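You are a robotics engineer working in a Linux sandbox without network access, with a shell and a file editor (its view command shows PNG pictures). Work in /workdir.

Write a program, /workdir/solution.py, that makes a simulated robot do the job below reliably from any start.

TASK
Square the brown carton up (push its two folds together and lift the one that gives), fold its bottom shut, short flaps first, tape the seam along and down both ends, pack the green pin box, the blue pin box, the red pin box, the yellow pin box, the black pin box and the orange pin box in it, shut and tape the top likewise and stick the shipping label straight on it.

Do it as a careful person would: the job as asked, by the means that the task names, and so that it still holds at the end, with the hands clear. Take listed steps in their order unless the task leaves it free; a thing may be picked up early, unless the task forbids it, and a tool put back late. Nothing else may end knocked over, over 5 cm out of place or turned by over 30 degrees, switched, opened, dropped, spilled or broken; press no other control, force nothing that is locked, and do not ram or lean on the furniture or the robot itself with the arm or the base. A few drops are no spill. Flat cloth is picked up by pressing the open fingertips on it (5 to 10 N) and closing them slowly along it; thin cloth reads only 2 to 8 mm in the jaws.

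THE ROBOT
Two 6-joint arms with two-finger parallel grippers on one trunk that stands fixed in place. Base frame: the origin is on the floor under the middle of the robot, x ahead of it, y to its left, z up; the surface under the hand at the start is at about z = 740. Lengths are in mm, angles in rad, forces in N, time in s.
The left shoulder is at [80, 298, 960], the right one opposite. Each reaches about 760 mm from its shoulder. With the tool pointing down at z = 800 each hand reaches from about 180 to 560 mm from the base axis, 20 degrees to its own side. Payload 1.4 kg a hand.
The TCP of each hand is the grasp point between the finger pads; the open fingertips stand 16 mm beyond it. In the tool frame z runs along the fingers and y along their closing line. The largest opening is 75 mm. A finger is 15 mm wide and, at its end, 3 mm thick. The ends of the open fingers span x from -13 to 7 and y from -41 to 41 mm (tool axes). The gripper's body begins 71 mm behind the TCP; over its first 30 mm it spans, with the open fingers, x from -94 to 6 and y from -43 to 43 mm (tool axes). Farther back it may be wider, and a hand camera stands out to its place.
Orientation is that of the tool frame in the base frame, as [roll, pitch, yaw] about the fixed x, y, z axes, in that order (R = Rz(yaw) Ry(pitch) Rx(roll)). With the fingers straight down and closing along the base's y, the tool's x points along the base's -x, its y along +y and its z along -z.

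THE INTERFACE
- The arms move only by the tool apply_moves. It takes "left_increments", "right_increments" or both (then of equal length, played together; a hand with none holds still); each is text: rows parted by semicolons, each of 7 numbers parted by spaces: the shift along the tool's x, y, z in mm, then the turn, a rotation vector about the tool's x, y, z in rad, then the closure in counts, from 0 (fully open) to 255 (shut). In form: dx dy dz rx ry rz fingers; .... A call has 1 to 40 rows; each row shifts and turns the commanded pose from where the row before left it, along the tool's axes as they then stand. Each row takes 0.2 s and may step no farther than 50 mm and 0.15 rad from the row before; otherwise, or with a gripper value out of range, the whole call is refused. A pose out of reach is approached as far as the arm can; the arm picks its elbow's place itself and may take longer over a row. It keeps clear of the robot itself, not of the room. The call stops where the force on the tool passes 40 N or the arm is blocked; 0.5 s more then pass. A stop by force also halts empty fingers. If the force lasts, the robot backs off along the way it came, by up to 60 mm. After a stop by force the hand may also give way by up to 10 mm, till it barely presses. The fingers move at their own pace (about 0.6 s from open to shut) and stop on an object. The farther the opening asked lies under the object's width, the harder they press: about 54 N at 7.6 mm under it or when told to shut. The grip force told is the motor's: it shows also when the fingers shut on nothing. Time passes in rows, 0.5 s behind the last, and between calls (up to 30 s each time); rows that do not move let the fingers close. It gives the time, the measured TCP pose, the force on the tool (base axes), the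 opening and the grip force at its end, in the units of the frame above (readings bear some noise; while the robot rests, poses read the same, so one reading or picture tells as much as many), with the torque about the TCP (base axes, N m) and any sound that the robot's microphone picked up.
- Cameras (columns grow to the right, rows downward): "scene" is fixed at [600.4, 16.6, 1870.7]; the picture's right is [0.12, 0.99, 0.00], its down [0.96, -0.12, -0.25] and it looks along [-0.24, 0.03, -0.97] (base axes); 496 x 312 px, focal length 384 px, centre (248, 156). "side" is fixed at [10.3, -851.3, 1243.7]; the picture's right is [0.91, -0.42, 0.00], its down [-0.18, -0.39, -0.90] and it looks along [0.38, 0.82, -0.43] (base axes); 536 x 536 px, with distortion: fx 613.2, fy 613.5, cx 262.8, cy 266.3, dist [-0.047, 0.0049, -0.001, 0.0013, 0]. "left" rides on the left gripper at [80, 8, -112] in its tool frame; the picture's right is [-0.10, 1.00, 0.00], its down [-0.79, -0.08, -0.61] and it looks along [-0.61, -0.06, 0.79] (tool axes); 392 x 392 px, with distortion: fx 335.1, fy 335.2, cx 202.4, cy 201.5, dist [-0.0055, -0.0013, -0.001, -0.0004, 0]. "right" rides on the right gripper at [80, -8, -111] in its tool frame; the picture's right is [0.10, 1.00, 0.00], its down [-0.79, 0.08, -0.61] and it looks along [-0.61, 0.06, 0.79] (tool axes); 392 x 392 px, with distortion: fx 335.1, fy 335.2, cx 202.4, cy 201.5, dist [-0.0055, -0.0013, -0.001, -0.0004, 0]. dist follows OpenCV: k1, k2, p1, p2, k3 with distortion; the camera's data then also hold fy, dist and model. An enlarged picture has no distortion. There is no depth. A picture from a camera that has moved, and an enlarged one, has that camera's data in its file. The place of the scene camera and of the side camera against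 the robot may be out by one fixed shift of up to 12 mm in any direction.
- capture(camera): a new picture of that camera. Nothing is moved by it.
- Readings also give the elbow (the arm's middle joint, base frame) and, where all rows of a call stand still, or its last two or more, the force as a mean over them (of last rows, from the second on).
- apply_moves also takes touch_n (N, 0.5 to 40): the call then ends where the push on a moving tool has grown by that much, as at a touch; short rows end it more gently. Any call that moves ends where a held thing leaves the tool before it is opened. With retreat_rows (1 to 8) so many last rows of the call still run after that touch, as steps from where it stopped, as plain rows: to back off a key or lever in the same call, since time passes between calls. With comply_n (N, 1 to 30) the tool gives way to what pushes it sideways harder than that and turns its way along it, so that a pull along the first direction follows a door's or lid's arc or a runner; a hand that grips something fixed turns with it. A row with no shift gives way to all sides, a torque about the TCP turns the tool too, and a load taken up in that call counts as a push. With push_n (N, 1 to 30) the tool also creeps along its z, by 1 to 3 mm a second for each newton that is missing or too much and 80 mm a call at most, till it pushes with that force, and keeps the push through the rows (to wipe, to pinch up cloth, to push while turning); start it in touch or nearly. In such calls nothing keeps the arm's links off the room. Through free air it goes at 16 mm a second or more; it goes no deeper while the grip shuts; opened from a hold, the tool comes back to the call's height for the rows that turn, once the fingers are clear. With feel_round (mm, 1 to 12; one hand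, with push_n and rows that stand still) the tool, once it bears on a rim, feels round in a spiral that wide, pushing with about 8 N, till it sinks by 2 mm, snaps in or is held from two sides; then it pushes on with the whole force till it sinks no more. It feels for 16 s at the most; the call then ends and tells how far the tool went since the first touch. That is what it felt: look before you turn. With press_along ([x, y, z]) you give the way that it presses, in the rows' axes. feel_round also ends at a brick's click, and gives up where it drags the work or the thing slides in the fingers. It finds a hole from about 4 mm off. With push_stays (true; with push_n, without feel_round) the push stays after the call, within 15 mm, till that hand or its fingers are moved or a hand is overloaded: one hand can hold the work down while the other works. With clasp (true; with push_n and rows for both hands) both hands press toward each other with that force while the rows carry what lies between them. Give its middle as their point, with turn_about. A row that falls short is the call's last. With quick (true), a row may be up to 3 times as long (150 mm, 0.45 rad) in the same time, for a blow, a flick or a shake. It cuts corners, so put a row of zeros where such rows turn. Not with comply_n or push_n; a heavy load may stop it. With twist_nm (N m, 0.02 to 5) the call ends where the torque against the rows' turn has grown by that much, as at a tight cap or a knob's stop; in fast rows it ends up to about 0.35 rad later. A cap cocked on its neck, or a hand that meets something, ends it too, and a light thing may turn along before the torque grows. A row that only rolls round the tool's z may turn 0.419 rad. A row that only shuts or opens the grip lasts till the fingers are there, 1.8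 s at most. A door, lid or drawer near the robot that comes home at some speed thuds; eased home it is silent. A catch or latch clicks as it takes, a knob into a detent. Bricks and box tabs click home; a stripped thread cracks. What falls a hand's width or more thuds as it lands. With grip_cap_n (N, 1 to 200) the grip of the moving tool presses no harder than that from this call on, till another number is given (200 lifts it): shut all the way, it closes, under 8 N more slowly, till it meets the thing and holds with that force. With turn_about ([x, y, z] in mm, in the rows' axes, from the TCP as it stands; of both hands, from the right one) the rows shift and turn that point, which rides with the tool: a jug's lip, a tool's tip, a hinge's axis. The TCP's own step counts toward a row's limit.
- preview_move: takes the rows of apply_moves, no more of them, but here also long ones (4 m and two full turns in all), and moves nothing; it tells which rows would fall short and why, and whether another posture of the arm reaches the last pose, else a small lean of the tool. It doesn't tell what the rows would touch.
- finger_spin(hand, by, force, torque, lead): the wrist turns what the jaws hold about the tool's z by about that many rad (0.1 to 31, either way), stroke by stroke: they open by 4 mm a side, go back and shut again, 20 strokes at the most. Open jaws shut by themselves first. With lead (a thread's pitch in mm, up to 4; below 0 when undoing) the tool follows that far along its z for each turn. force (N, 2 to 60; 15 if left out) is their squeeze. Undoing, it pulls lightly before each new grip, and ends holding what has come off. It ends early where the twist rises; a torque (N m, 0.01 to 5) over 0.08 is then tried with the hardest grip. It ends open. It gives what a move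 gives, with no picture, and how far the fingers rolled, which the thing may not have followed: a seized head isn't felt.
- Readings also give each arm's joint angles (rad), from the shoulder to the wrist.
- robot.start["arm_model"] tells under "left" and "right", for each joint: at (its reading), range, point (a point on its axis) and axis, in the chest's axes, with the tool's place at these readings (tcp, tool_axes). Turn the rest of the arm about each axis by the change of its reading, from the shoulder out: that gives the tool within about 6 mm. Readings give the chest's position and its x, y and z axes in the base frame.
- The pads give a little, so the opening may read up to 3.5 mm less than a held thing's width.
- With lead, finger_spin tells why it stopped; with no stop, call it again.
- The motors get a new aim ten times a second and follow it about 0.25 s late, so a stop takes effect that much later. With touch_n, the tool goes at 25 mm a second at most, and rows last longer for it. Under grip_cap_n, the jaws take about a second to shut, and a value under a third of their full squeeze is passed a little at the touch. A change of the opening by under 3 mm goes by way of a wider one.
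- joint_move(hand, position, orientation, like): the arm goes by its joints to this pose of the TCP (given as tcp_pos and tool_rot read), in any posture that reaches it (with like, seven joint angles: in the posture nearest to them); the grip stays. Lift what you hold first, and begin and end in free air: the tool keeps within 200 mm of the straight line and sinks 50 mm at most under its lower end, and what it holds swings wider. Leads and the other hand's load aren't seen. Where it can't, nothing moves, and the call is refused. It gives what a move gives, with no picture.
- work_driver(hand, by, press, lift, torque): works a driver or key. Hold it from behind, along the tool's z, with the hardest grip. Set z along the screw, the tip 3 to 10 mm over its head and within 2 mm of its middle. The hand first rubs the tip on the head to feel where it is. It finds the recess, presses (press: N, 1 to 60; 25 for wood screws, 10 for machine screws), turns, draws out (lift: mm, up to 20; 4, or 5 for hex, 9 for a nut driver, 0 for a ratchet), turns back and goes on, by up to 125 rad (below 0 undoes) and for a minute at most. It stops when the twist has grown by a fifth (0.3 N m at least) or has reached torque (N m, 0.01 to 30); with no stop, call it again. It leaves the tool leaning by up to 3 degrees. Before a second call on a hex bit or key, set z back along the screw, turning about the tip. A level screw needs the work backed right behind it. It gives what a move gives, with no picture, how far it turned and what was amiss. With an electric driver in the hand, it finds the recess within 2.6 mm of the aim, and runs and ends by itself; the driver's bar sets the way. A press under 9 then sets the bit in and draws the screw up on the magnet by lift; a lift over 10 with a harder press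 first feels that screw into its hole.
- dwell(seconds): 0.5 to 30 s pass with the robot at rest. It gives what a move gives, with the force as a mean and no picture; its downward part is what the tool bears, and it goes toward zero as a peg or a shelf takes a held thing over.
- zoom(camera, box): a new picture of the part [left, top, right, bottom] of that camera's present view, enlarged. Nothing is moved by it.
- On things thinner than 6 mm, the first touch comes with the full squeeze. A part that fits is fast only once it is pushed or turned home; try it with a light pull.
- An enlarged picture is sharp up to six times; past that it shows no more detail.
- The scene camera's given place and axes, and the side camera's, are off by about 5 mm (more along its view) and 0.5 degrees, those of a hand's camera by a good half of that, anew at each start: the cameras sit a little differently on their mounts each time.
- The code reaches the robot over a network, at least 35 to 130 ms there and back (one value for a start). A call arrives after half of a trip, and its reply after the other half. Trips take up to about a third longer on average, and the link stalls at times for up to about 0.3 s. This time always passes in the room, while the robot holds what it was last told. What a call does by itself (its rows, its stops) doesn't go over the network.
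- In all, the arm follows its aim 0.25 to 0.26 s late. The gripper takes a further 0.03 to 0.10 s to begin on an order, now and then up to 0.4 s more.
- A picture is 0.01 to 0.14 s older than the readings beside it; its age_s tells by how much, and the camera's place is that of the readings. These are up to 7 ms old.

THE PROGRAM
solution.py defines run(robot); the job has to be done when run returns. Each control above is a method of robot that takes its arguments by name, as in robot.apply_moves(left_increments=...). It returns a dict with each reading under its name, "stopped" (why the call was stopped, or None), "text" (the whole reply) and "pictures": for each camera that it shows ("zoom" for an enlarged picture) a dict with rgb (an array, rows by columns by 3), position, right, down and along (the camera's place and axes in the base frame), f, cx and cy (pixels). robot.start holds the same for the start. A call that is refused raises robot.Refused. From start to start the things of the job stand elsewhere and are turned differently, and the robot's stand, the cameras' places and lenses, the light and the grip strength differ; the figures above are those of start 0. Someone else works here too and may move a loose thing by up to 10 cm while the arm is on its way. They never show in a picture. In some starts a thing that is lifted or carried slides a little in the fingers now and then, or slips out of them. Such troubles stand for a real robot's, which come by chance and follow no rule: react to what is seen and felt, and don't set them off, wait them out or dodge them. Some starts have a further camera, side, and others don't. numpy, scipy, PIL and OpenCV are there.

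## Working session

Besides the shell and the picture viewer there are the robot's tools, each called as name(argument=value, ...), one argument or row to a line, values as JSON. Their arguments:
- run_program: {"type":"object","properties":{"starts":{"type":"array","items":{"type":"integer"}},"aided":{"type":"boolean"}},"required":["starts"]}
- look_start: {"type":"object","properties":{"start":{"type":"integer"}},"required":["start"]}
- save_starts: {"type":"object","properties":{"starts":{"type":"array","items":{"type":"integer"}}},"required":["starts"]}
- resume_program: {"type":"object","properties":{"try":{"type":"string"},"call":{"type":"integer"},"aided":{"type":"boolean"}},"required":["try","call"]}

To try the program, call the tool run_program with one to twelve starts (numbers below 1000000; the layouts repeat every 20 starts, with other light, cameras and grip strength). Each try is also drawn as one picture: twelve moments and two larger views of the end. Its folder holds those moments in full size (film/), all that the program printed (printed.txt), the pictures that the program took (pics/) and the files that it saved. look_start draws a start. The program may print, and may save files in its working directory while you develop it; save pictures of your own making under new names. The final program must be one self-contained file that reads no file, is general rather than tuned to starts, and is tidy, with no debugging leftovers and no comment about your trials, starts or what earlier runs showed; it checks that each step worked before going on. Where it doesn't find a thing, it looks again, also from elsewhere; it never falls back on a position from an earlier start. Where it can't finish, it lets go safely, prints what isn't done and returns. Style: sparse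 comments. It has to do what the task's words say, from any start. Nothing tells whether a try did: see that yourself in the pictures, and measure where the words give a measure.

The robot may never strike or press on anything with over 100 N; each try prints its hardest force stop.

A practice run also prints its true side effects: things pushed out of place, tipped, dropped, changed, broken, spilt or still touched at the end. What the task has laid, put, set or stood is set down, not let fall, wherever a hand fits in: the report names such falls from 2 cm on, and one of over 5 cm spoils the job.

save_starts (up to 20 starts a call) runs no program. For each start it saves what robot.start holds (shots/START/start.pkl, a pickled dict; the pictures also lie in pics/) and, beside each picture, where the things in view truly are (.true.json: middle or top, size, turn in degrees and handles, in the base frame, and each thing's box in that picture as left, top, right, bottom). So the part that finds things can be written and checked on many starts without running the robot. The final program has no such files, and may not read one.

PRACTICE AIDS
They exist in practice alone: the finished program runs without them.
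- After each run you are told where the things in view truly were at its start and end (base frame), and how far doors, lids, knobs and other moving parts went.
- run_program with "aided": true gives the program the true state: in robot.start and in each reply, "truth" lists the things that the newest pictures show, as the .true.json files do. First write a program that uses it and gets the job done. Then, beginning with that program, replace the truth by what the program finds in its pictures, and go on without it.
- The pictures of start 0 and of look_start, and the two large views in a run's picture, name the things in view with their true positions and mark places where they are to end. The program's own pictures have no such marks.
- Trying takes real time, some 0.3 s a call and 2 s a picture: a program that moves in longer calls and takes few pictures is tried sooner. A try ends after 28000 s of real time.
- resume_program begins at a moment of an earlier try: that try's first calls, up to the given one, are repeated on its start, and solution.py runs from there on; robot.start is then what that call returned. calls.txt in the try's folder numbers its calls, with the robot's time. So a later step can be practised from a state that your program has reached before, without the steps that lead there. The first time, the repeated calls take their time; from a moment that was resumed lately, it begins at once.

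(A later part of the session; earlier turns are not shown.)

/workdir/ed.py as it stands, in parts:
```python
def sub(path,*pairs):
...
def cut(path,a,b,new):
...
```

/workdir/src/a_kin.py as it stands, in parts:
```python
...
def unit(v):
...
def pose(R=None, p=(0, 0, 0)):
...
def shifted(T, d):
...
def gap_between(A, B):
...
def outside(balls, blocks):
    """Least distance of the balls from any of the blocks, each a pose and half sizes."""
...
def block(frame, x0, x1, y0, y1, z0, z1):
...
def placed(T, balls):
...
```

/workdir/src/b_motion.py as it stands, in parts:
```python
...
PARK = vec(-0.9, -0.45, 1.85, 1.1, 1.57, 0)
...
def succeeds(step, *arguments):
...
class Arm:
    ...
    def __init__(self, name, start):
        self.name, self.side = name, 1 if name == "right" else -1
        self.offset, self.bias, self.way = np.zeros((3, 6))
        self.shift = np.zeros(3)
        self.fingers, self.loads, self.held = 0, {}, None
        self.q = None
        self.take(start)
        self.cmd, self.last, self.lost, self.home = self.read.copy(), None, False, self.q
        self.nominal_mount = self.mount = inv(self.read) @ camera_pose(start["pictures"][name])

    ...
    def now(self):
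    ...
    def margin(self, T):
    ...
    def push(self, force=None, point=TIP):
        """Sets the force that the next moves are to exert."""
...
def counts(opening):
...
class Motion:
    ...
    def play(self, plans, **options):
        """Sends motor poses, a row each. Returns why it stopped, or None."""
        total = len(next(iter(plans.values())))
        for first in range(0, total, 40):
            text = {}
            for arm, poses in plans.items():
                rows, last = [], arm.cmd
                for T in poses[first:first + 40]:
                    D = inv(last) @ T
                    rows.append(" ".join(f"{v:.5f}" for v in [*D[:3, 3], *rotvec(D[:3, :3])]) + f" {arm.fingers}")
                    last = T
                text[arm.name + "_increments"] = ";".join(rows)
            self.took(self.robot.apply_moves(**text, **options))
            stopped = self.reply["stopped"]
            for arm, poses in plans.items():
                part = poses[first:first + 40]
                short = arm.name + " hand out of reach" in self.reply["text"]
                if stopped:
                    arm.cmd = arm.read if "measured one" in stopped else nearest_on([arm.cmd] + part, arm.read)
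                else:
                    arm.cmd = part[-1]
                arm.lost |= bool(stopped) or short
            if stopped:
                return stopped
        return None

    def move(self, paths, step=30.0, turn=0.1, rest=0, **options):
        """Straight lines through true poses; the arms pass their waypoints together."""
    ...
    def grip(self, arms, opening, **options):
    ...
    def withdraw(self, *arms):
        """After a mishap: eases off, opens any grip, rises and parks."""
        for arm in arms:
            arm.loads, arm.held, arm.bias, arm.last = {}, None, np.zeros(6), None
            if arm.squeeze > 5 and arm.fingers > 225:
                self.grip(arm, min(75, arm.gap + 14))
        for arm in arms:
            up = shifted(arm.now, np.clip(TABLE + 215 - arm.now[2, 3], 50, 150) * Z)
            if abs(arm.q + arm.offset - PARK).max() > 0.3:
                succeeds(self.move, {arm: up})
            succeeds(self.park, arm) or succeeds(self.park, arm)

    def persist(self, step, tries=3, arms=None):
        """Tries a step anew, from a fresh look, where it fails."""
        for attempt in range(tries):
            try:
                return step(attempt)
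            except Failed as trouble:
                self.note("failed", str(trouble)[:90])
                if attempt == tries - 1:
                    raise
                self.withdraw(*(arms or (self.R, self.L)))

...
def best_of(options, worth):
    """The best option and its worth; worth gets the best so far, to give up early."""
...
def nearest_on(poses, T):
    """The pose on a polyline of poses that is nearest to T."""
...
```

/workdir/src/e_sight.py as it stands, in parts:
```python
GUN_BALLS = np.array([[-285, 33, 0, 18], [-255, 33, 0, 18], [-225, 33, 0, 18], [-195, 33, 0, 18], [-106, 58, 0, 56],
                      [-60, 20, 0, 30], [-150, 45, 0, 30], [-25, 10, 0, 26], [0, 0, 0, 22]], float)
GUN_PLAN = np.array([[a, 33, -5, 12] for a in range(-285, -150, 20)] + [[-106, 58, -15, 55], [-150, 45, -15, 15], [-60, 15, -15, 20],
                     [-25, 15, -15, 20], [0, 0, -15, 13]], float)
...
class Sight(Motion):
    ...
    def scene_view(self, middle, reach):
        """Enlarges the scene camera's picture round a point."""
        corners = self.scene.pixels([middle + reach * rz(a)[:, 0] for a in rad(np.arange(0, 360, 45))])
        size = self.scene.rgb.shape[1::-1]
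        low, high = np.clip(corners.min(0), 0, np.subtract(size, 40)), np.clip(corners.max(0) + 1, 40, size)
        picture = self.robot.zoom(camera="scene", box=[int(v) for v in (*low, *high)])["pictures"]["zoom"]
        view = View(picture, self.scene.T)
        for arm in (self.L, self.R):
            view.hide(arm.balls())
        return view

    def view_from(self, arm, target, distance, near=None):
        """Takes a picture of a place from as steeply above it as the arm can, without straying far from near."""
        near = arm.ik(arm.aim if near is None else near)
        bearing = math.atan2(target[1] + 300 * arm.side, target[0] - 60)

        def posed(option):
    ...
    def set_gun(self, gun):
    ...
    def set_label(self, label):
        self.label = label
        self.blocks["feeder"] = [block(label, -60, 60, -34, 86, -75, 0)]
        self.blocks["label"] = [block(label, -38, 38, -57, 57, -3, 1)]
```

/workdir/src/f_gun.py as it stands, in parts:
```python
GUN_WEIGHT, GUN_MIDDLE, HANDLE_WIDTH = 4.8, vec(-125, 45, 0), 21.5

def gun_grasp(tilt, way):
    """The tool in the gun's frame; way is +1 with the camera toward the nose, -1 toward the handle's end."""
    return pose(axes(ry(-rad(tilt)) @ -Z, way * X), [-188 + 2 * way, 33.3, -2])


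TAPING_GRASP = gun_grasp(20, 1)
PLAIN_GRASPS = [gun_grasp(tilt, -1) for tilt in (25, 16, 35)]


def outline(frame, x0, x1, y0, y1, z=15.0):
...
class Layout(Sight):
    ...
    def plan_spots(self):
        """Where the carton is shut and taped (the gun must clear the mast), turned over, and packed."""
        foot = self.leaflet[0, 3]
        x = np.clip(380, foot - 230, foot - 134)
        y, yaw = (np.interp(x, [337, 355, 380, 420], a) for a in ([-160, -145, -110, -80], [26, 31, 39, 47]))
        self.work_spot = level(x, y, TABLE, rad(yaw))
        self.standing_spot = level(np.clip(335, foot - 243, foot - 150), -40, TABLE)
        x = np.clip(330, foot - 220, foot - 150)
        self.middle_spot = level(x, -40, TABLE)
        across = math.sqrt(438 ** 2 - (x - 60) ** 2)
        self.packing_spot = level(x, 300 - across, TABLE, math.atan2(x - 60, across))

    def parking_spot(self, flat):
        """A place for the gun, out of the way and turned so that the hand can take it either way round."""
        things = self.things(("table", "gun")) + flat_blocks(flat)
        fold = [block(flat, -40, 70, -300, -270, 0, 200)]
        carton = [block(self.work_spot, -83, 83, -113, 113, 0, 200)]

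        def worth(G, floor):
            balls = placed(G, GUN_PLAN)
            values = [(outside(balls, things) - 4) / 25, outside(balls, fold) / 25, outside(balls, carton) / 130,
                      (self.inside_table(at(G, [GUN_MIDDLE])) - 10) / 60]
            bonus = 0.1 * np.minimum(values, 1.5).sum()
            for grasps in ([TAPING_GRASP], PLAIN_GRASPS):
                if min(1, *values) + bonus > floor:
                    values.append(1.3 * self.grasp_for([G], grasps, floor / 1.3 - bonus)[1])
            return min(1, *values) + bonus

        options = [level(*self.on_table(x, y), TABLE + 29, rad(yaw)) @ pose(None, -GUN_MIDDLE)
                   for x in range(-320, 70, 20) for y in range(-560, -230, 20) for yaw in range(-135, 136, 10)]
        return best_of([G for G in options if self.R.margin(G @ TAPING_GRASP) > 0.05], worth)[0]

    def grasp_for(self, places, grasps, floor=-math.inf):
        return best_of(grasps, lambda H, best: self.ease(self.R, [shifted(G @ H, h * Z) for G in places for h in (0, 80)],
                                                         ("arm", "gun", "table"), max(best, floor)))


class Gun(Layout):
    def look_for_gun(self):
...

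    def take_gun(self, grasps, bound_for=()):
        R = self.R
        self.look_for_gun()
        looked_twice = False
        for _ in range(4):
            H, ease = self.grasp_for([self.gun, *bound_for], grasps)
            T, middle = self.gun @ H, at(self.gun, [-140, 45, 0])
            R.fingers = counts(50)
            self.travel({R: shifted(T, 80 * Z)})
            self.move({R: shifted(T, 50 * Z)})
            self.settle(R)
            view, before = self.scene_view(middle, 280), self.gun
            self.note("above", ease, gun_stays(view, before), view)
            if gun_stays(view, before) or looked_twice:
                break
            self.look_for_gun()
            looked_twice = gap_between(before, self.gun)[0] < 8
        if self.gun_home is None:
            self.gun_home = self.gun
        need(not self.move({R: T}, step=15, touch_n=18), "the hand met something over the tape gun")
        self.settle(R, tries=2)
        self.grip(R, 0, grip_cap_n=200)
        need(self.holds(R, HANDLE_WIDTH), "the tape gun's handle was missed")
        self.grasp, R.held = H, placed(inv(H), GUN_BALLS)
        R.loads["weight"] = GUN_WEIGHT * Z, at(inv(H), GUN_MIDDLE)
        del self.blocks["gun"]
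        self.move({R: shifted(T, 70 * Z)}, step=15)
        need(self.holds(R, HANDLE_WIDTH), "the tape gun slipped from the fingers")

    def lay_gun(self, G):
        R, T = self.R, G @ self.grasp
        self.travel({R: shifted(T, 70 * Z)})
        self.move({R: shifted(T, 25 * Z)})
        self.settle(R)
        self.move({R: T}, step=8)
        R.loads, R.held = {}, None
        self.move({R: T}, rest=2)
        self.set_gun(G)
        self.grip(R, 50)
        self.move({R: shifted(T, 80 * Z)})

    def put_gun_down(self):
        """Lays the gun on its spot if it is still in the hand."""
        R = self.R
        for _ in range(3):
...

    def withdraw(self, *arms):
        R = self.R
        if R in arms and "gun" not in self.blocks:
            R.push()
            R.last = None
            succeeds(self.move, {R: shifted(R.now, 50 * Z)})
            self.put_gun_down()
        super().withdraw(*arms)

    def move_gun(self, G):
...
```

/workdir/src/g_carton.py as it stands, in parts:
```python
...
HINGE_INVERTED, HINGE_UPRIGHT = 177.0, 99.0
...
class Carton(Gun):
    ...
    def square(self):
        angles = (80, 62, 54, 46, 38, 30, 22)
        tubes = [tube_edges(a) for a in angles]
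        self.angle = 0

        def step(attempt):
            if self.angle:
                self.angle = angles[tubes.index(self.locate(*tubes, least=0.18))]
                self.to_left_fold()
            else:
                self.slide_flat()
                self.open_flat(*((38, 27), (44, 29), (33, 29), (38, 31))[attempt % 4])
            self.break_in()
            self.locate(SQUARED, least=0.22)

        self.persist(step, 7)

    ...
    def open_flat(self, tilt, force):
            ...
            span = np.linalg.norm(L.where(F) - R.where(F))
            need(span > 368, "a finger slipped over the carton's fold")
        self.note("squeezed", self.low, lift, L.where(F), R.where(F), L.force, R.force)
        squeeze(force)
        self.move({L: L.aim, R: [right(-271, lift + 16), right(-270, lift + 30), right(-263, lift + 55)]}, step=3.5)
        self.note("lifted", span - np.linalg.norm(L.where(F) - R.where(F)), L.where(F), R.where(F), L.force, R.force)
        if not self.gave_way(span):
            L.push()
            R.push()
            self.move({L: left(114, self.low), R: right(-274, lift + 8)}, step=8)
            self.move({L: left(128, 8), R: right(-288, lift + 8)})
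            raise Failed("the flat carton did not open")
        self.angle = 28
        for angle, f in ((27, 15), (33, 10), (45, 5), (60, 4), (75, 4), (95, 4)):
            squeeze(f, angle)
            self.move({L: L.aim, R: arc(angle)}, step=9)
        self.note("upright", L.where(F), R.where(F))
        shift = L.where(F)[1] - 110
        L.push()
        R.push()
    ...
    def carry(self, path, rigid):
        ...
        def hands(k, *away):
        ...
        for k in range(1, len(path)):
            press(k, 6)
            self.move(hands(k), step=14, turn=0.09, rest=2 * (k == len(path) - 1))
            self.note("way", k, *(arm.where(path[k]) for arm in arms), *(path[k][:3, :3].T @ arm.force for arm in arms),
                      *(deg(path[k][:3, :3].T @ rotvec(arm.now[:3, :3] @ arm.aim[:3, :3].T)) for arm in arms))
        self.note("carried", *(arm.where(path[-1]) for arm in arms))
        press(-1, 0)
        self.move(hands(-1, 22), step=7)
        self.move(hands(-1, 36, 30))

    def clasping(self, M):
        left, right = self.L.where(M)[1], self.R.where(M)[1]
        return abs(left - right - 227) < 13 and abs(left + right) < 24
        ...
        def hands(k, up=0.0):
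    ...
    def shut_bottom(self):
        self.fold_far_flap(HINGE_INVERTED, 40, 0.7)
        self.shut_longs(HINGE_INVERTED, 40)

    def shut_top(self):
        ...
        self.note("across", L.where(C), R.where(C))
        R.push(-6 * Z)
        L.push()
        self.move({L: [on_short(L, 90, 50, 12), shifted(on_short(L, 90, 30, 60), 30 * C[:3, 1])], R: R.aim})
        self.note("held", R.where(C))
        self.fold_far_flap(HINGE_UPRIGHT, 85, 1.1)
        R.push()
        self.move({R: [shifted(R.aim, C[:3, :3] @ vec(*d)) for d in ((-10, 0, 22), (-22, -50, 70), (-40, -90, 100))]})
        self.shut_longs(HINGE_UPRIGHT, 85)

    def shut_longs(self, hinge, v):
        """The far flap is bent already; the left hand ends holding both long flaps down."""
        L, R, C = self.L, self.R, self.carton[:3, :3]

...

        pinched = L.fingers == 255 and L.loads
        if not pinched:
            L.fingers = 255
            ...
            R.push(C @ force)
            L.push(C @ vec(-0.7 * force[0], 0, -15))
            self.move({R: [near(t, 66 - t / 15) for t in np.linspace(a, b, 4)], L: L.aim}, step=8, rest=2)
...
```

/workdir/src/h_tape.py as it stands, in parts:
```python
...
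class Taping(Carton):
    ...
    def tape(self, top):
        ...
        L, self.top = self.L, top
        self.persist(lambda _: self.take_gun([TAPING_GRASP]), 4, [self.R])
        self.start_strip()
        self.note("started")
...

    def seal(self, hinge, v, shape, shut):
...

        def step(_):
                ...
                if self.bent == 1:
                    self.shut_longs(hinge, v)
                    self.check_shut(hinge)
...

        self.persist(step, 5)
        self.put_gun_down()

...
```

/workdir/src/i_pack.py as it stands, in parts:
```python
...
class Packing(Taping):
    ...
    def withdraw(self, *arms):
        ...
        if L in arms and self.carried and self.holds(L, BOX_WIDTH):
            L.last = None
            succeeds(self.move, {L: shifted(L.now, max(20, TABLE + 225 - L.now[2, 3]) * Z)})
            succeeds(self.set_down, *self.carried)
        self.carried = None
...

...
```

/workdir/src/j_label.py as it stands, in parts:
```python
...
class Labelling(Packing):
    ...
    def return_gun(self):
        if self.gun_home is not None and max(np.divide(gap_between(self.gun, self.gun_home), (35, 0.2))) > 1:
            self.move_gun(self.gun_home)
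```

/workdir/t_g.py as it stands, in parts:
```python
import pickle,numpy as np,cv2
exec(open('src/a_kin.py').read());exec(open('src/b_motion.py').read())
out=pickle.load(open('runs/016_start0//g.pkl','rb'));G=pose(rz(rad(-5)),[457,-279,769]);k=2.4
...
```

View /workdir/tmp/m.png

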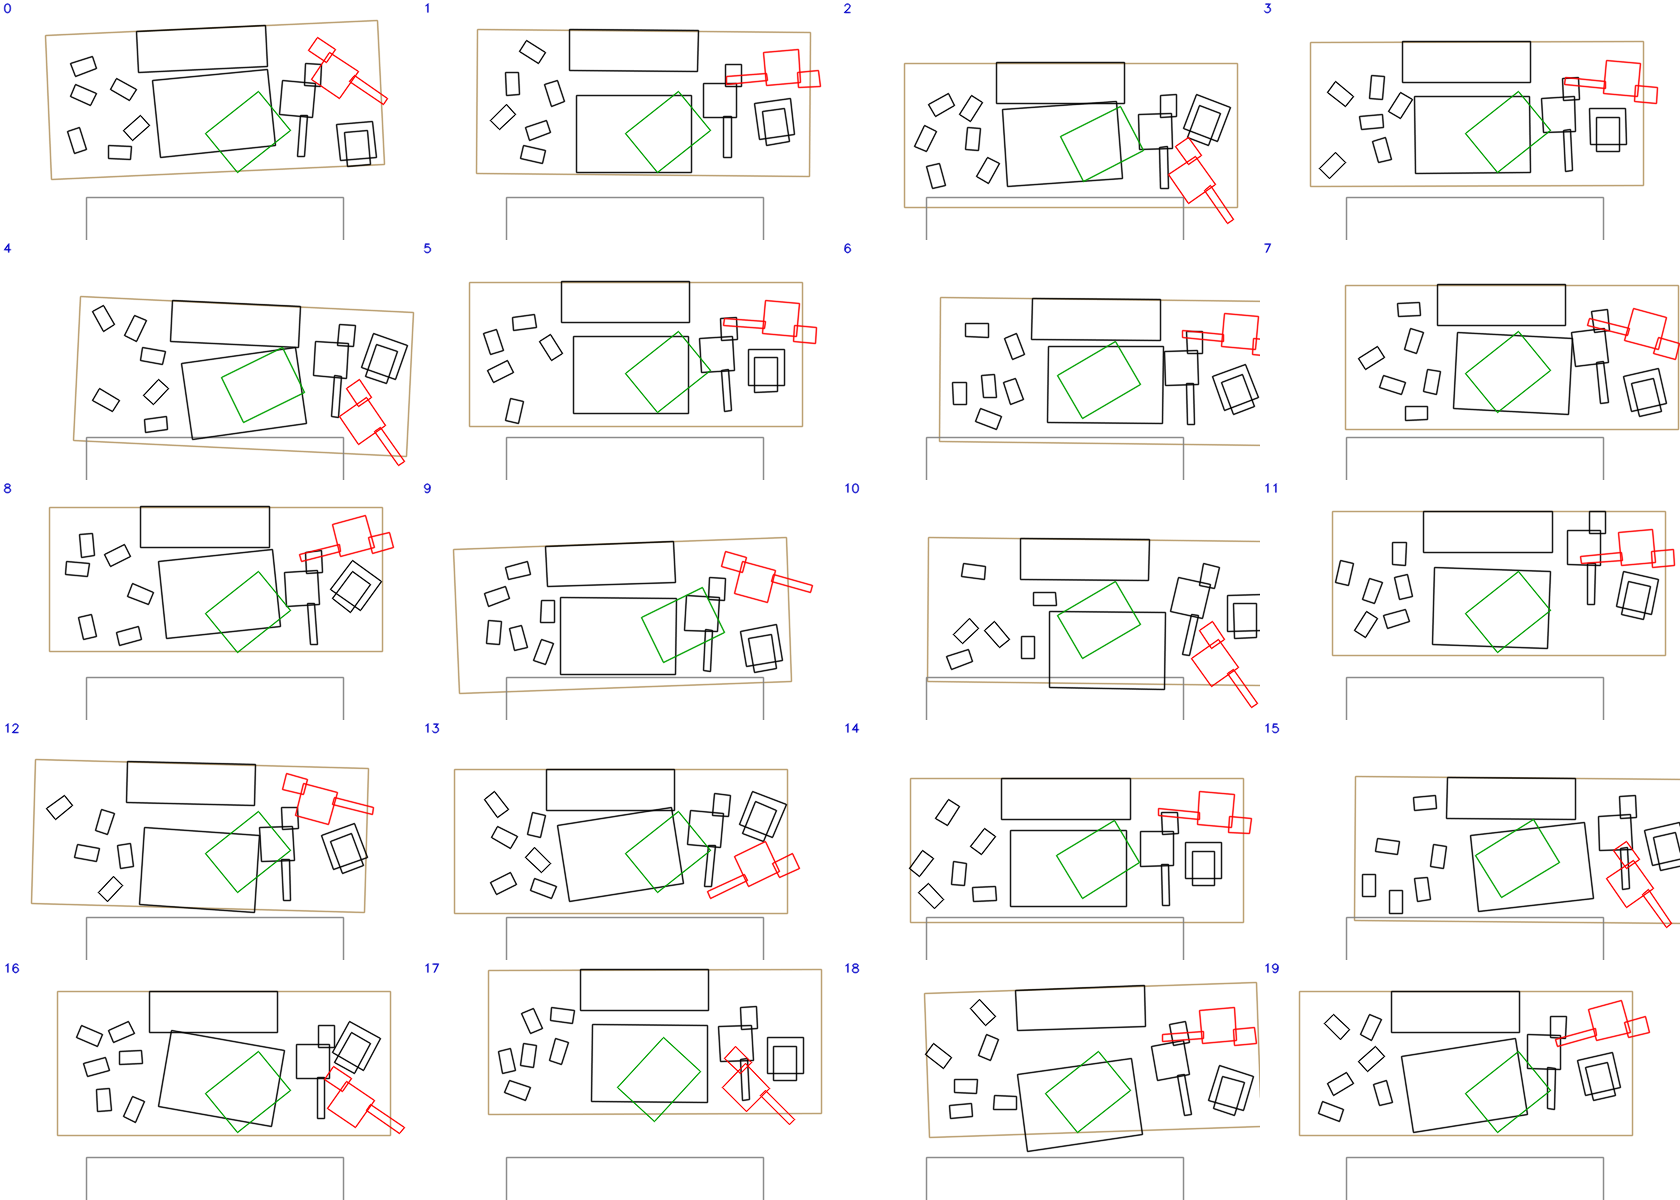

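```bash
cd /workdir && sed -n '/CHECKPOINT fold_bottom_shorts/,/CHECKPOINT shut/p' runs/058_start29/log.txt | grep -v " roll " | sed 's/box\[.*//' | cut -c1-200; grep -h -E "near90|far80|far90" runs/058_start2[0-8]/log.txt | cut -c1-150; ls runs/058_start29/s*.png | tr '\n' ' '
```

```text
CHECKPOINT fold_bottom_shorts call 146 t 257.5
258s #147 locate 0 (0.41) 0.00 <326,-35,740|0.9> from <325,-35,740|1.9> C[239, -38, 869] yaw-88 tilt90 gun[488, -446, 769] yaw74 tilt0 rbf=106 rightW=88
258s #147 clasp (81.50,0,50) 0.90 
267s #151 drawing 2.90 
279s #158 locate 0 (0.42) 0.00 <342,-153,740|24.1> from <339,-158,740|26.6> C[262, -191, 869] yaw-64 tilt90 gun[488, -446, 769] yaw74 tilt0 rbf=95 rightW=88
288s #162 pinch 2.70 
291s #163 far55 
291s #163 clasp (40,0.70,90) 0.76 
301s #168 far80 [5.8 41.6 180.8] C[260, -184, 869] yaw-64 tilt90 backW=92 lbf=96 leftW=88 rbf=95
303s #169 far90 [22.6 43.9 180.9] 
312s #174 near90 [43.7 37.8 180.6] [-46.2 -65.2 155.3] C[301, -189, 869] yaw-55 tilt90 backW=92 lbf=95 leftW=88 rbf=95
312s #176 failed the near flap does not lie flat C[301, -189, 869] yaw-55 tilt90 backW=92 lbf=95 leftW=88 rbf=95 rightW=88 
325s #183 locate 0 (0.18) 0.00 <360,-143,740|34.6> from <342,-153,740|24.1> C[292, -195, 869] yaw-52 tilt90 bbf=53 gun[488, -446, 769] yaw74 tilt0 lbf=95 rbf=95
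325s #184 locate 0 (0.18,0.33) 0.00 <315,-176,740|38.0> from <342,-153,740|24.1> C[292, -195, 869] yaw-52 tilt90 bbf=53 gun[488, -446, 769] yaw74 tilt0 lbf=95 rbf=95
325s #184 clasp (50,35,0) 0.95 
325s #184 clasp (60,40,0) 0.98 
325s #184 clasp (50,35,0) 1.00 
325s #184 clasp (60,40,0) 1.00 
342s #190 clasped [2.6 112.1 2.5] [0.6 -112.5 2.2] 
346s #195 carried [1.9 111.9 -5.9] [0.9 -112.6 1.3] C[311, -175, 869] yaw-61 tilt90 bbf=53 lbf=95 leftW=88 rbf=95
354s #199 locate 0 (0.34) 0.00 <338,-155,740|27.7> from <339,-158,740|26.6> C[307, -172, 869] yaw-62 tilt90 gun[488, -446, 769] yaw74 tilt0 rbf=95
354s #199 clasp (47,0.70,90) 0.79 
377s #205 far80 [-10.2 59.0 170.7] C[355, -250, 871] yaw-41 tilt91 backW=88 bbf=38 lbf=94 leftW=92
377s #207 failed the far flap did not go down C[355, -250, 871] yaw-41 tilt91 backW=88 bbf=39 lbf=94 leftW=92 
390s #213 locate 0 (0.37) 0.00 <373,-160,740|25.7> from <338,-155,740|27.7> C[330, -183, 869] yaw-64 tilt90 gun[488, -446, 769] yaw74 tilt0 rbf=94
390s #213 clasp (60,35,0) 1.00 
390s #213 clasp (60,35,0) 1.00 
390s #213 clasp (60,35,0) 1.00 
390s #213 clasp (60,35,0) 1.00 
402s #217 clasped [2.8 111.2 6.2] [-0.7 -113.3 -3.1] 
405s #222 carried [13.5 105.7 6.8] [8.2 -117.3 -1.8] C[310, -182, 869] yaw-64 tilt90 bbf=42 ftf=4 lbf=94 rbf=94
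414s #226 locate 0 (0.39) 0.00 <343,-154,740|25.3> from <339,-158,740|26.6> C[300, -179, 869] yaw-65 tilt90 gun[488, -446, 769] yaw74 tilt0 rbf=94
414s #226 clasp (40,0.70,90) 0.76 
438s #232 far80 [-3.1 58.5 171.8] C[324, -255, 870] yaw-51 tilt91 bbf=21 lbf=94
438s #234 failed the far flap did not go down C[324, -255, 870] yaw-51 tilt91 bbf=21 lbf=94 
450s #240 locate 0 (0.34) 0.00 <355,-159,740|30.0> from <343,-154,740|25.3> C[325, -220, 869] yaw-60 tilt90 bbf=37 gun[488, -446, 769] yaw74 tilt0 rbf=94
457s #241 clasp (55,0.70,-45) 0.86 
467s #246 far80 [26.9 46.4 181.9] C[312, -231, 869] yaw-53 tilt90 backW=92 lbf=94 leftW=88 rbf=94
469s #247 far90 [27.9 47.8 181.1] 
477s #252 near90 [26.8 47.6 180.9] [-23.3 -59.9 184.1] C[311, -231, 869] yaw-53 tilt90 backW=92 lbf=94 leftW=88 rbf=94
CHECKPOINT shut254 call 254 t 480.8
295s #161 far80 [-2.8 38.1 181.8] C[309, -156, 869] yaw-49 tilt90 backW=92 lbf=95 leftW=88
297s #162 far90 [26.5 39.1 181.4] 
306s #167 near90 [23.0 38.7 181.7] [-25.4 -60.5 177.7] C[307, -158, 869] yaw-49 tilt90 backW=92 lbf=95 leftW=88 rightW=88
269s #151 far80 [7.6 39.7 183.3] C[311, -155, 869] yaw-49 tilt90 backW=92 lbf=97 leftW=88 rbf=95
271s #152 far90 [28.8 40.7 183.3] 
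279s #157 near90 [27.7 40.9 183.5] [-25.1 -60.8 178.3] C[310, -156, 869] yaw-50 tilt90 backW=92 lbf=95 leftW=88 rbf=95 rightW=88
355s #204 far80 [7.7 39.7 184.8] C[266, -179, 869] yaw-63 tilt90 backW=92 lbf=97 leftW=88 rbf=95
357s #205 far90 [33.0 41.3 185.6] 
366s #210 near90 [35.6 40.9 185.5] [-29.6 -60.3 183.1] C[267, -179, 869] yaw-63 tilt90 backW=92 lbf=97 leftW=88 rbf=95 rightW=88
293s #162 far80 [8.2 43.7 183.1] C[321, -157, 869] yaw-48 tilt90 backW=92 lbf=97 leftW=88 rbf=95
295s #163 far90 [24.0 44.2 183.8] 
304s #168 near90 [24.0 43.9 184.1] [-23.1 -60.1 177.0] C[322, -155, 869] yaw-49 tilt90 backW=92 lbf=96 leftW=88 rbf=95 rightW=88
316s #173 far80 [9.1 38.0 184.5] C[261, -193, 869] yaw-65 tilt90 backW=92 lbf=98 leftW=88 rbf=95
318s #174 far90 [36.4 38.9 185.1] 
327s #179 near90 [38.3 38.9 184.6] [-28.4 -58.5 180.6] C[261, -193, 869] yaw-65 tilt90 backW=92 lbf=98 leftW=88 rbf=95 rightW=88
288s #158 far80 [7.8 42.5 184.8] C[314, -157, 869] yaw-50 tilt90 backW=92 lbf=97 leftW=88 rbf=95
290s #159 far90 [23.0 42.6 184.9] 
299s #164 near90 [21.9 42.5 184.9] [-24.2 -63.1 176.6] C[315, -156, 869] yaw-50 tilt90 backW=92 lbf=95 leftW=88 rbf=95 rightW=88
337s #192 far80 [6.8 40.6 182.4] C[270, -177, 869] yaw-61 tilt90 backW=92 lbf=96 leftW=88
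339s #193 far90 [30.2 42.1 183.1] 
348s #198 near90 [30.2 42.1 183.1] [-26.2 -60.3 180.1] C[269, -178, 869] yaw-61 tilt90 backW=92 lbf=95 leftW=88 rightW=88
306s #172 far80 [7.1 40.6 182.3] C[309, -153, 869] yaw-52 tilt90 backW=92 lbf=97 leftW=88 rbf=95
308s #173 far90 [31.5 41.5 182.6] 
317s #178 near90 [31.8 40.9 183.0] [-21.0 -63.1 182.5] C[309, -153, 869] yaw-52 tilt90 backW=92 lbf=96 leftW=88 rbf=95 rightW=88
294s #164 far80 [1.3 40.0 180.8] C[314, -153, 869] yaw-50 tilt90 backW=92 lbf=97 leftW=88 rbf=95
296s #165 far90 [30.9 40.6 181.7] 
305s #170 near90 [28.3 40.7 181.9] [-25.4 -59.7 177.9] C[311, -155, 869] yaw-50 tilt90 backW=92 lbf=96 leftW=88 rbf=95 rightW=88
runs/058_start29/s01_failed_side.png runs/058_start29/s02_failed.png runs/058_start29/s03_locate.png runs/058_start29/s04_failed_side.png runs/058_start29/s05_failed.png runs/058_start29/s06_failed_side.png runs/058_start29/s07_failed.png runs/058_start29/s08_locate.png runs/058_start29/s09_ended_side.png runs/058_start29/s10_failed_side.png runs/058_start29/s11_failed.png runs/058_start29/s12_failed_side.png runs/058_start29/s13_failed.png runs/058_start29/s14_failed_side.png runs/058_start29/s15_failed.png runs/058_start29/s16_failed_side.png runs/058_start29/s17_failed.png runs/058_start29/s18_failed_side.png runs/058_start29/s19_failed.png 
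```

```bash
cd /workdir && python3 mont.py 3 560 runs/058_start29/s01_failed_side.png runs/058_start29/s04_failed_side.png runs/058_start29/s06_failed_side.png runs/058_start29/s02_failed.png runs/058_start29/s05_failed.png runs/058_start29/s07_failed.png; grep -h -B1 "far80" runs/05[38]_start*/log.txt | grep clasp | awk '{print $4}' | sort | uniq -c
```

```text
      1 (33,0.70,90)
      4 (40,0.70,90)
      5 (47,0.70,90)
      1 (55,0.35,0)
      1 (55,0.70,-45)
     12 (55,0.70,45)
      2 (55,0.70,90)
```

View /workdir/tmp/m.png

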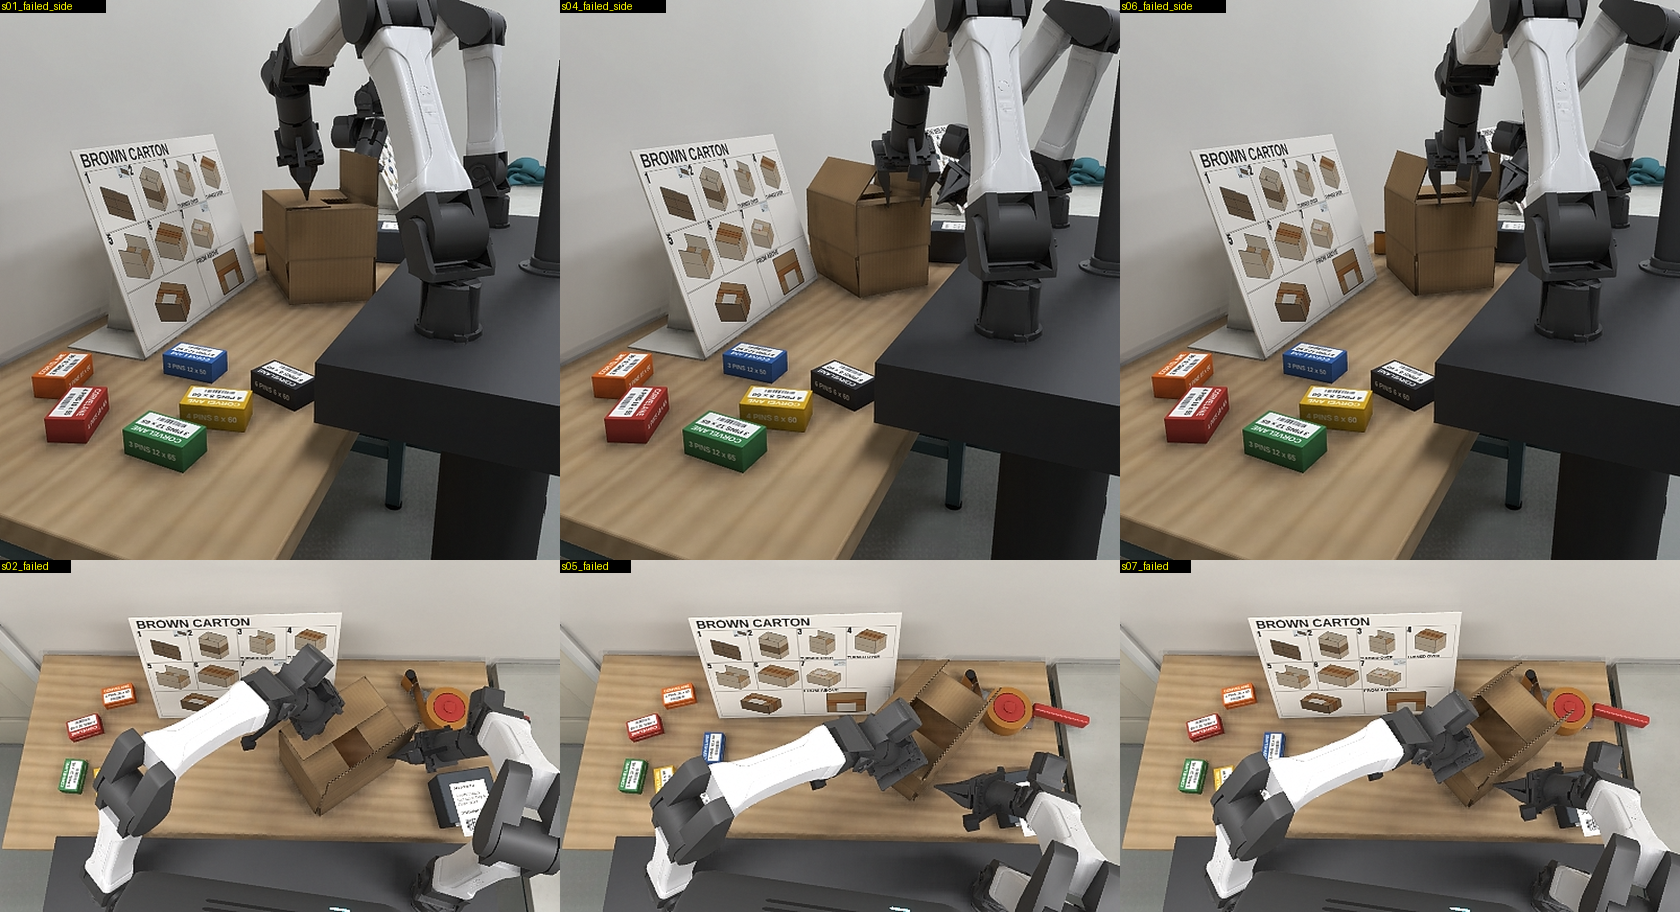

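```bash
cd /workdir && for d in runs/04[6-9]_* runs/05*_start*; do [ -f $d/log.txt ] || continue; n=$(grep -c -E "gripped|above" $d/log.txt); grep -E "slipped|left the tool|not where|met something|was missed" $d/log.txt | grep -v STOP | sed 's/ C\[.*//; s/; the commanded.*//' | cut -c1-80 | while read l; do echo "${d##*/} ($n) $l"; done; done; grep -B3 -A1 "left the tool" runs/05[38]*/log.txt | grep -E "STOP" | cut -c1-110 | head -40
```

```text
047_start1 (3) 534s #315 failed the green pin box was missed
047_start1 (3) <run_path>.Failed: the green pin box was missed
048_start0 (1) 174s #96 failed the carton's fold slipped from the fingers
048_start12 (1) 328s #185 failed a finger slipped over the carton's fold
048_start12 (1) GAVE UP in square a finger slipped over the carton's fold
048_start4 (2) 217s #112 failed the carton's fold slipped from the fingers
048_start5 (6) 77s #42 failed stopped in row 5 (right hand): the held thing left the tool
048_start6 (12) 106s #63 failed the black pin box was missed
050_start10 (7) 635s #384 failed the blue pin box was missed
050_start10 (7) 674s #410 failed the blue pin box was missed
050_start10 (7) GAVE UP in pack the blue pin box was missed
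050_start7 (3) 111s #76 failed the hand met something over the tape gun
050_start9 (19) 1419s #797 failed the tape gun's handle was missed
050_start9 (19) 1513s #831 failed the tape gun's handle was missed
053_start12 (14) 705s #403 failed stopped in row 14 (left hand): the held thing left the tool
053_start15 (14) 650s #394 failed stopped in row 3 (left hand): the held thing left the tool
053_start15 (14) 834s #528 failed the black pin box slipped from the fingers
053_start17 (14) 710s #435 failed stopped in row 2 (left hand): the held thing left the tool
057_start2 (4) 62s #39 failed the hand met something over the tape gun
057_start2 (4) 82s #54 failed the hand met something over the tape gun
057_start2 (4) 95s #66 failed the hand met something over the tape gun
058_start20 (3) 546s #318 failed stopped in row 8 (left hand): the held thing left the tool
058_start21 (10) 537s #318 failed the green pin box is not where it was
058_start22 (6) 738s #460 failed stopped in row 3 (left hand): the held thing left the tool
058_start22 (6) GAVE UP in pack stopped in row 3 (left hand): the held thing left the tool
058_start27 (7) 756s #442 failed the blue pin box was missed
058_start27 (7) 780s #456 failed the blue pin box was missed
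058_start27 (7) 804s #471 failed the blue pin box was missed
058_start28 (4) 330s #187 failed the tape gun slipped from the fingers
058_start28 (4) 359s #205 failed the tape gun slipped from the fingers
058_start30 (14) 785s #475 failed stopped in row 3 (left hand): the held thing left the tool
runs/053_start12/log.txt:   STOP 401 stopped in row 14 (left hand): the held thing left the tool; the comma [2
runs/053_start15/log.txt:   STOP 392 stopped in row 3 (left hand): the held thing left the tool; the comman [-
runs/053_start15/log.txt:   STOP 529 stopped in row 1 (left hand): the held thing left the tool; the comman [-
runs/053_start17/log.txt:   STOP 125 stopped in row 1 (left hand): the held thing left the tool; the comman [-
runs/053_start17/log.txt:   STOP 126 stopped in row 2 (left hand): the held thing left the tool; the comman [0
runs/053_start17/log.txt:   STOP 433 stopped in row 2 (left hand): the held thing left the tool; the comman [-
runs/053_start18/log.txt:   STOP 131 stopped in row 1 (right hand): the held thing left the tool; the comma [-
runs/058_start20/log.txt:   STOP 316 stopped in row 8 (left hand): the held thing left the tool; the comman [0
runs/058_start21/log.txt:   STOP 122 stopped in row 1 (right hand): the held thing left the tool; the comma [0
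runs/058_start21/log.txt:   STOP 123 stopped in row 2 (right hand): the held thing left the tool; the comma [-
runs/058_start22/log.txt:   STOP 458 stopped in row 3 (left hand): the held thing left the tool; the comman [0
runs/058_start24/log.txt:   STOP 143 stopped in row 1 (right hand): the held thing left the tool; the comma [-
runs/058_start24/log.txt:   STOP 144 stopped in row 2 (right hand): the held thing left the tool; the comma [-
runs/058_start28/log.txt:   STOP 135 stopped in row 1 (right hand): the held thing left the tool; the comma [0
runs/058_start28/log.txt:   STOP 188 stopped in row 1 (right hand): the held thing left the tool; the comma [-
runs/058_start28/log.txt:   STOP 206 stopped in row 1 (right hand): the held thing left the tool; the comma [-
runs/058_start28/log.txt-   STOP 210 stopped in row 30 (right hand): the arm was blocked; the commanded pos [-
runs/058_start29/log.txt:   STOP 139 stopped in row 1 (left hand): the held thing left the tool; the comman [-
runs/058_start29/log.txt:   STOP 140 stopped in row 2 (right hand): the held thing left the tool; the comma [-
runs/058_start30/log.txt:   STOP 473 stopped in row 3 (left hand): the held thing left the tool; the comman [-
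runs/058_start31/log.txt:   STOP 125 stopped in row 1 (left hand): the held thing left the tool; the comman [0
runs/058_start31/log.txt:   STOP 126 stopped in row 1 (left hand): the held thing left the tool; the comman [0
```

```bash
cd /workdir && cat ed.py
cat > tmp/e.py <<'E'
from ed import *
# stops
cut('b_motion.py','''            for arm, poses in plans.items():
                part = poses[first:first + 40]''','''            if stopped:
                return stopped''','''            for arm in (self.L, self.R):
                part = plans[arm][first:first + 40] if arm in plans else [arm.cmd]
                if stopped:
                    arm.cmd = arm.read if "measured one" in stopped else nearest_on([arm.cmd] + part, arm.read)
                    arm.last = arm.last if arm not in plans and not arm.loads else None
                else:
                    arm.cmd = part[-1]
                arm.lost |= bool(stopped) or arm.name + " hand out of reach" in self.reply["text"]
''')
sub('b_motion.py','self.read.copy(), None, False, self.q','self.read.copy(), None, True, self.q',
'''            up = shifted(arm.now, np.clip(TABLE + 215 - arm.now[2, 3], 50, 150) * Z)
            if abs(arm.q + arm.offset - PARK).max() > 0.3:
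                succeeds(self.move, {arm: up})
''','''            if abs(arm.q + arm.offset - PARK).max() > 0.3:
                self.rise(arm, np.clip(TABLE + 215 - arm.now[2, 3], 50, 150))
''','''    def withdraw(self, *arms):''','''    def rise(self, arm, height):
        """Straight up, or as nearly so as the arm reaches."""
        arm.last, now = None, arm.now
        inward = unit((vec(60, -300 * arm.side, 0) - now[:3, 3]) * [1, 1, 0])
        for share, back in itertools.product((1, 0.5), (0, 0.25, 0.5)):
            T = shifted(now, share * height * (Z + back * inward))
            if arm.margin(T) > min(0.12, arm.margin(now)):
                succeeds(self.move, {arm: T}) or succeeds(self.move, {arm: T})
                return

    def withdraw(self, *arms):''')
sub('f_gun.py','''            R.push()
            R.last = None
            succeeds(self.move, {R: shifted(R.now, 50 * Z)})
''','''            R.push()
            self.rise(R, 50)
''')
sub('i_pack.py','''            L.last = None
            succeeds(self.move, {L: shifted(L.now, max(20, TABLE + 225 - L.now[2, 3]) * Z)})
''','''            self.rise(L, max(20, TABLE + 225 - L.now[2, 3]))
''')
# gun
sub('f_gun.py','''def gun_grasp(tilt, way):''','''def gun_grasp(tilt, way, back=0.0):''','[-188 + 2 * way, 33.3, -2]','[-188 + 2 * way - back, 33.3, -2]',
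'''TAPING_GRASP = gun_grasp(20, 1)
PLAIN_GRASPS = [gun_grasp(tilt, -1) for tilt in (25, 16, 35)]
''','''PLAIN_GRASPS = [gun_grasp(tilt, -1) for tilt in (25, 16, 35)]
SLIDING_GRASPS = [gun_grasp(tilt, -1, 18 - 1.3 * tilt) for tilt in (0, -8, -16)]
''','[26, 31, 39, 47]))','[29, 33, 39, 47]))',
'''        self.standing_spot =''','''        self.taping_grasp = gun_grasp(np.interp(x, [337, 380], [8, 20]), 1)
        self.standing_spot =''','for grasps in ([TAPING_GRASP], PLAIN_GRASPS)','for grasps in ([self.taping_grasp], PLAIN_GRASPS)',
'self.R.margin(G @ TAPING_GRASP)','self.R.margin(G @ self.taping_grasp)',
'''    def grasp_for(''','''    def handy_spot(self, G, shifts):
        """The place, these shifts from G, where the hand has most room over the gun's handle."""
        things = self.things(("table", "gun"))

        def worth(place, floor):
            cost = gap_between(G, place)[0] / 200
            room = (outside(placed(place, GUN_PLAN), things) + 2) / 15
            return min(0.8, room, self.grasp_for([place], PLAIN_GRASPS, floor + cost)[1]) - cost

        self.R.fingers = counts(50)
        return best_of([G @ pose(None, [a, b, 0]) for a in shifts for b in (0, -12, 12)], worth)[0]

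    def grasp_for(''',
'''    def take_gun(self, grasps, bound_for=()):
        R = self.R
        self.look_for_gun()
''','''    def grip_gun(self, grasps, bound_for=()):
        R = self.R
''','''        self.grasp, R.held = H, placed(inv(H), GUN_BALLS)
        R.loads["weight"] = GUN_WEIGHT * Z, at(inv(H), GUN_MIDDLE)
        del self.blocks["gun"]
        self.move({R: shifted(T, 70 * Z)}, step=15)
''','''        return H

    def slide_gun(self):
        """Shifts the gun away from the robot, whose own body is in the hand's way."""
        R = self.R
        H = self.grip_gun(SLIDING_GRASPS)
        G = self.handy_spot(self.gun, (25, 35, 45, 55))
        R.push(2 * G[:3, 0])
        self.move({R: G @ H}, step=8, rest=2)
        R.push()
        self.let_go_gun(G, H)

    def take_gun(self, grasps, bound_for=()):
        R = self.R
        self.look_for_gun()
        R.fingers = counts(50)
        if grasps is PLAIN_GRASPS and self.grasp_for([self.gun], grasps)[1] < min(
                0.4, self.grasp_for([self.gun], SLIDING_GRASPS)[1]):
            self.slide_gun()
            self.look_for_gun()
        H = self.grasp = self.grip_gun(grasps, bound_for)
        R.held, R.loads["weight"] = placed(inv(H), GUN_BALLS), (GUN_WEIGHT * Z, at(inv(H), GUN_MIDDLE))
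        del self.blocks["gun"]
        self.move({R: shifted(self.gun @ H, 70 * Z)}, step=15)
''','''        R.loads, R.held = {}, None
        self.move({R: T}, rest=2)
        self.set_gun(G)
        self.grip(R, 50)
        self.move({R: shifted(T, 80 * Z)})
''','''        R.loads, R.held = {}, None
        self.let_go_gun(G, self.grasp)

    def let_go_gun(self, G, H):
        self.move({self.R: G @ H}, rest=2)
        self.set_gun(G)
        self.grip(self.R, 50)
        self.move({self.R: shifted(G @ H, 80 * Z)})
''')
sub('j_label.py','''            self.move_gun(self.gun_home)''','''            self.move_gun(self.handy_spot(self.gun_home, (0, 10, 20, 30)))''',
'''if self.gun_home is not None and max(np.divide(gap_between(self.gun, self.gun_home), (35, 0.2))) > 1:''','''if self.gun_home is not None and max(np.divide(gap_between(self.gun, self.gun_home), (42, 0.2))) > 1:''')
sub('e_sight.py','block(label, -38, 38, -57, 57, -3, 1)','block(label, -38, 38, -57, 57, -75, 1)')
sub('h_tape.py','''        self.persist(lambda _: self.take_gun([TAPING_GRASP]), 4, [self.R])
''','''        self.take_gun([self.taping_grasp])
''','self.shut_longs(hinge, v)','self.shut_longs(hinge, v, False)','self.persist(step, 5)','self.persist(step, 7)')
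sub('b_motion.py','def persist(self, step, tries=3, arms=None):','def persist(self, step, tries=3):','self.withdraw(*(arms or (self.R, self.L)))','self.withdraw(self.R, self.L)')
sub('g_carton.py','self.shut_longs(HINGE_INVERTED, 40)','self.shut_longs(HINGE_INVERTED, 40, True)','self.shut_longs(HINGE_UPRIGHT, 85)','self.shut_longs(HINGE_UPRIGHT, 85, True)',
'def shut_longs(self, hinge, v):','def shut_longs(self, hinge, v, pinched):','''        pinched = L.fingers == 255 and L.loads
''','','L.push(C @ vec(-0.7 * force[0], 0, -15))','L.push(C @ vec(-0.7 * force[0], 0, -20 if b < 90 else -16))',
'''        self.move(hands(-1, 36, 30))
''','''        self.move(hands(-1, 36, 30))
        for arm in arms:
            arm.push()
''')
E
PYTHONPATH=. python3 tmp/e.py; grep -n "TAPING_GRASP\|persist(" src/*.py | cut -c1-150; cat src/c_vision.py | head -75
```

```text
def sub(path,*pairs):
    path='/workdir/src/'+path;s=open(path).read()
    for a,b in zip(pairs[::2],pairs[1::2]):
        assert s.count(a)==1,(path,s.count(a),a[:60])
        s=s.replace(a,b)
    open(path,'w').write(s)
def cut(path,a,b,new):
    path='/workdir/src/'+path;s=open(path).read();i=s.index(a);k=s.index(b,i+1) if b else len(s)
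    open(path,'w').write(s[:i]+new+s[k:])
src/b_motion.py:313:    def persist(self, step, tries=3):
src/f_gun.py:195:        self.persist(step, 4)
src/g_carton.py:112:        self.persist(step, 7)
src/g_carton.py:308:        self.persist(step)
src/g_carton.py:433:        self.persist(step)
src/g_carton.py:452:            self.persist(step)
src/g_carton.py:465:        self.persist(step)
src/h_tape.py:154:        self.persist(step, 7)
src/i_pack.py:118:                self.persist(lambda _: (self.look_for_box(name), self.restage(name, [box_grasp(*NEAR[0])])))
src/i_pack.py:160:                self.persist(lambda _: self.pack_box(name, free), 4)
src/j_label.py:97:        self.persist(lambda _: (self.locate(UPRIGHT_SHUT), self.slide_to(self.middle_spot, 65)))
src/j_label.py:123:        self.persist(step, 4)


TOUR = {"left": [[-0.46, 0.59, 1.19, 1.4, 0.49, 0.05], [-0.37, 0.18, 2.52, 0.48, 0.41, 0.6],
                 [0.75, -0.79, 2.22, 0.61, 1.66, 0.89], [1.2, -0.42, 2.06, 1.15, 2.12, 1.67],
                 [0.25, 0.63, 1.06, 1.31, 1.27, 0.38], [0.67, 0.41, 1.62, 1.4, 2.29, -0.65],
                 [1.19, -0.04, 2.48, 0.11, 2.64, -1.78], [0.53, 0.11, 2.42, -0.48, 2.16, -0.69]],
        "right": [[0.95, -0.19, 1.44, 1.2, 2.13, -1.61], [0.16, 0.14, 2.35, -0.5, 0.94, 0.25],
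                  [0.38, 0.36, 0.99, 1.37, 1.44, 0.37], [-0.22, 0.65, 1.25, 1.33, 0.84, -0.18],
                  [0.74, -0.1, 2.52, -0.11, 1.69, 0.72], [1.1, -0.35, 2.2, 1.07, 2.2, 1.79],
                  [0.01, -0.42, 2.37, 0.17, 0.85, 1.86], [-0.03, 0.55, 1.32, 1.25, 0.51, 1.41]]}


class View:
    """A picture without distortion and the place of its camera."""

    def __init__(self, picture, T, arm=None):
        self.rgb, self.T = np.ascontiguousarray(picture["rgb"]), T
        self.f, self.centre = picture["f"], vec(picture["cx"], picture["cy"]) - 0.5
        self.side, self.links = (arm.side, arm.links) if arm else (0, None)
        self.free, self.blurred = np.ones(self.rgb.shape[:2], np.uint8), {}

    def pixels(self, points):
        c = at(inv(self.T), points)
        return self.f * c[..., :2] / np.maximum(c[..., 2:], 1) + self.centre

    def rays(self, pixels):
        d = (np.asarray(pixels, float) - self.centre) / self.f
        return np.concatenate([d, np.ones_like(d[..., :1])], -1) @ self.T[:3, :3].T

    def on_level(self, pixels, z):
        d = self.rays(pixels)
        return self.T[:3, 3] + d * (z - self.T[2, 3]) / np.minimum(d[..., 2:], -1e-3)

    def plan(self, frame, half, step=1.0):
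        """The picture laid on a frame's x-y plane (rows run along x), and where it shows anything."""
        n = np.round(np.divide(half, step)).astype(int)
        B = (inv(self.T) @ frame)[:3]
        B = np.column_stack([B[:, 1] * step, B[:, 0] * step, B[:, 3] - step * (B[:, :2] @ n)])
        H = np.array([[self.f, 0, self.centre[0]], [0, self.f, self.centre[1]], [0, 0, 1]]) @ B
        size, flags = (2 * int(n[1]) + 1, 2 * int(n[0]) + 1), cv2.WARP_INVERSE_MAP
        coarser = min(8, round(step * self.f / max(50, (inv(self.T) @ frame)[2, 3])))
        if coarser not in self.blurred:
            self.blurred[coarser] = cv2.GaussianBlur(self.rgb.astype(np.float32), (0, 0), 0.3 * coarser + 0.1)
        rgb = self.blurred[coarser]
        ahead = B[2, 0] * np.arange(size[0]) + B[2, 1] * np.arange(size[1])[:, None] + B[2, 2] > 30
        return (cv2.warpPerspective(rgb, H, size, flags=flags | cv2.INTER_LINEAR, borderMode=cv2.BORDER_REPLICATE),
                cv2.warpPerspective(self.free, H, size, flags=flags | cv2.INTER_NEAREST) * ahead)

    def hide(self, balls):
        for c, r in zip(at(inv(self.T), balls[:, :3]), balls[:, 3]):
            if c[2] > r + 10:
                u = np.clip(self.f * c[:2] / c[2] + self.centre, -1e4, 1e4)
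                cv2.circle(self.free, (int(u[0]), int(u[1])), int(1.15 * self.f * r / c[2]) + 2, 0, -1)


def features(view):
    sift = cv2.SIFT_create(700, contrastThreshold=0.02, enable_precise_upscale=True)
    keys, marks = sift.detectAndCompute(cv2.cvtColor(view.rgb, cv2.COLOR_RGB2GRAY), view.free)
    if len(keys) < 2:
        return np.zeros((0, 2)), np.zeros((0, 128))
    return (np.array([k.pt for k in keys]) - view.centre) / view.f, np.sqrt(marks / marks.sum(1, keepdims=True))


def crossing(origins, rays, index):
    """For each index, the point nearest to its rays."""
    rays = rays / np.linalg.norm(rays, axis=1, keepdims=True)
    across = np.eye(3) - rays[:, :, None] * rays[:, None, :]
    A, b = summed(index, across), summed(index, across @ origins[..., None])
    return np.linalg.solve(A + 1e-7 * np.eye(3), b)[..., 0]


def summed(index, values):
    return np.add.reduceat(values, np.flatnonzero(np.r_[1, np.diff(index)]))
```

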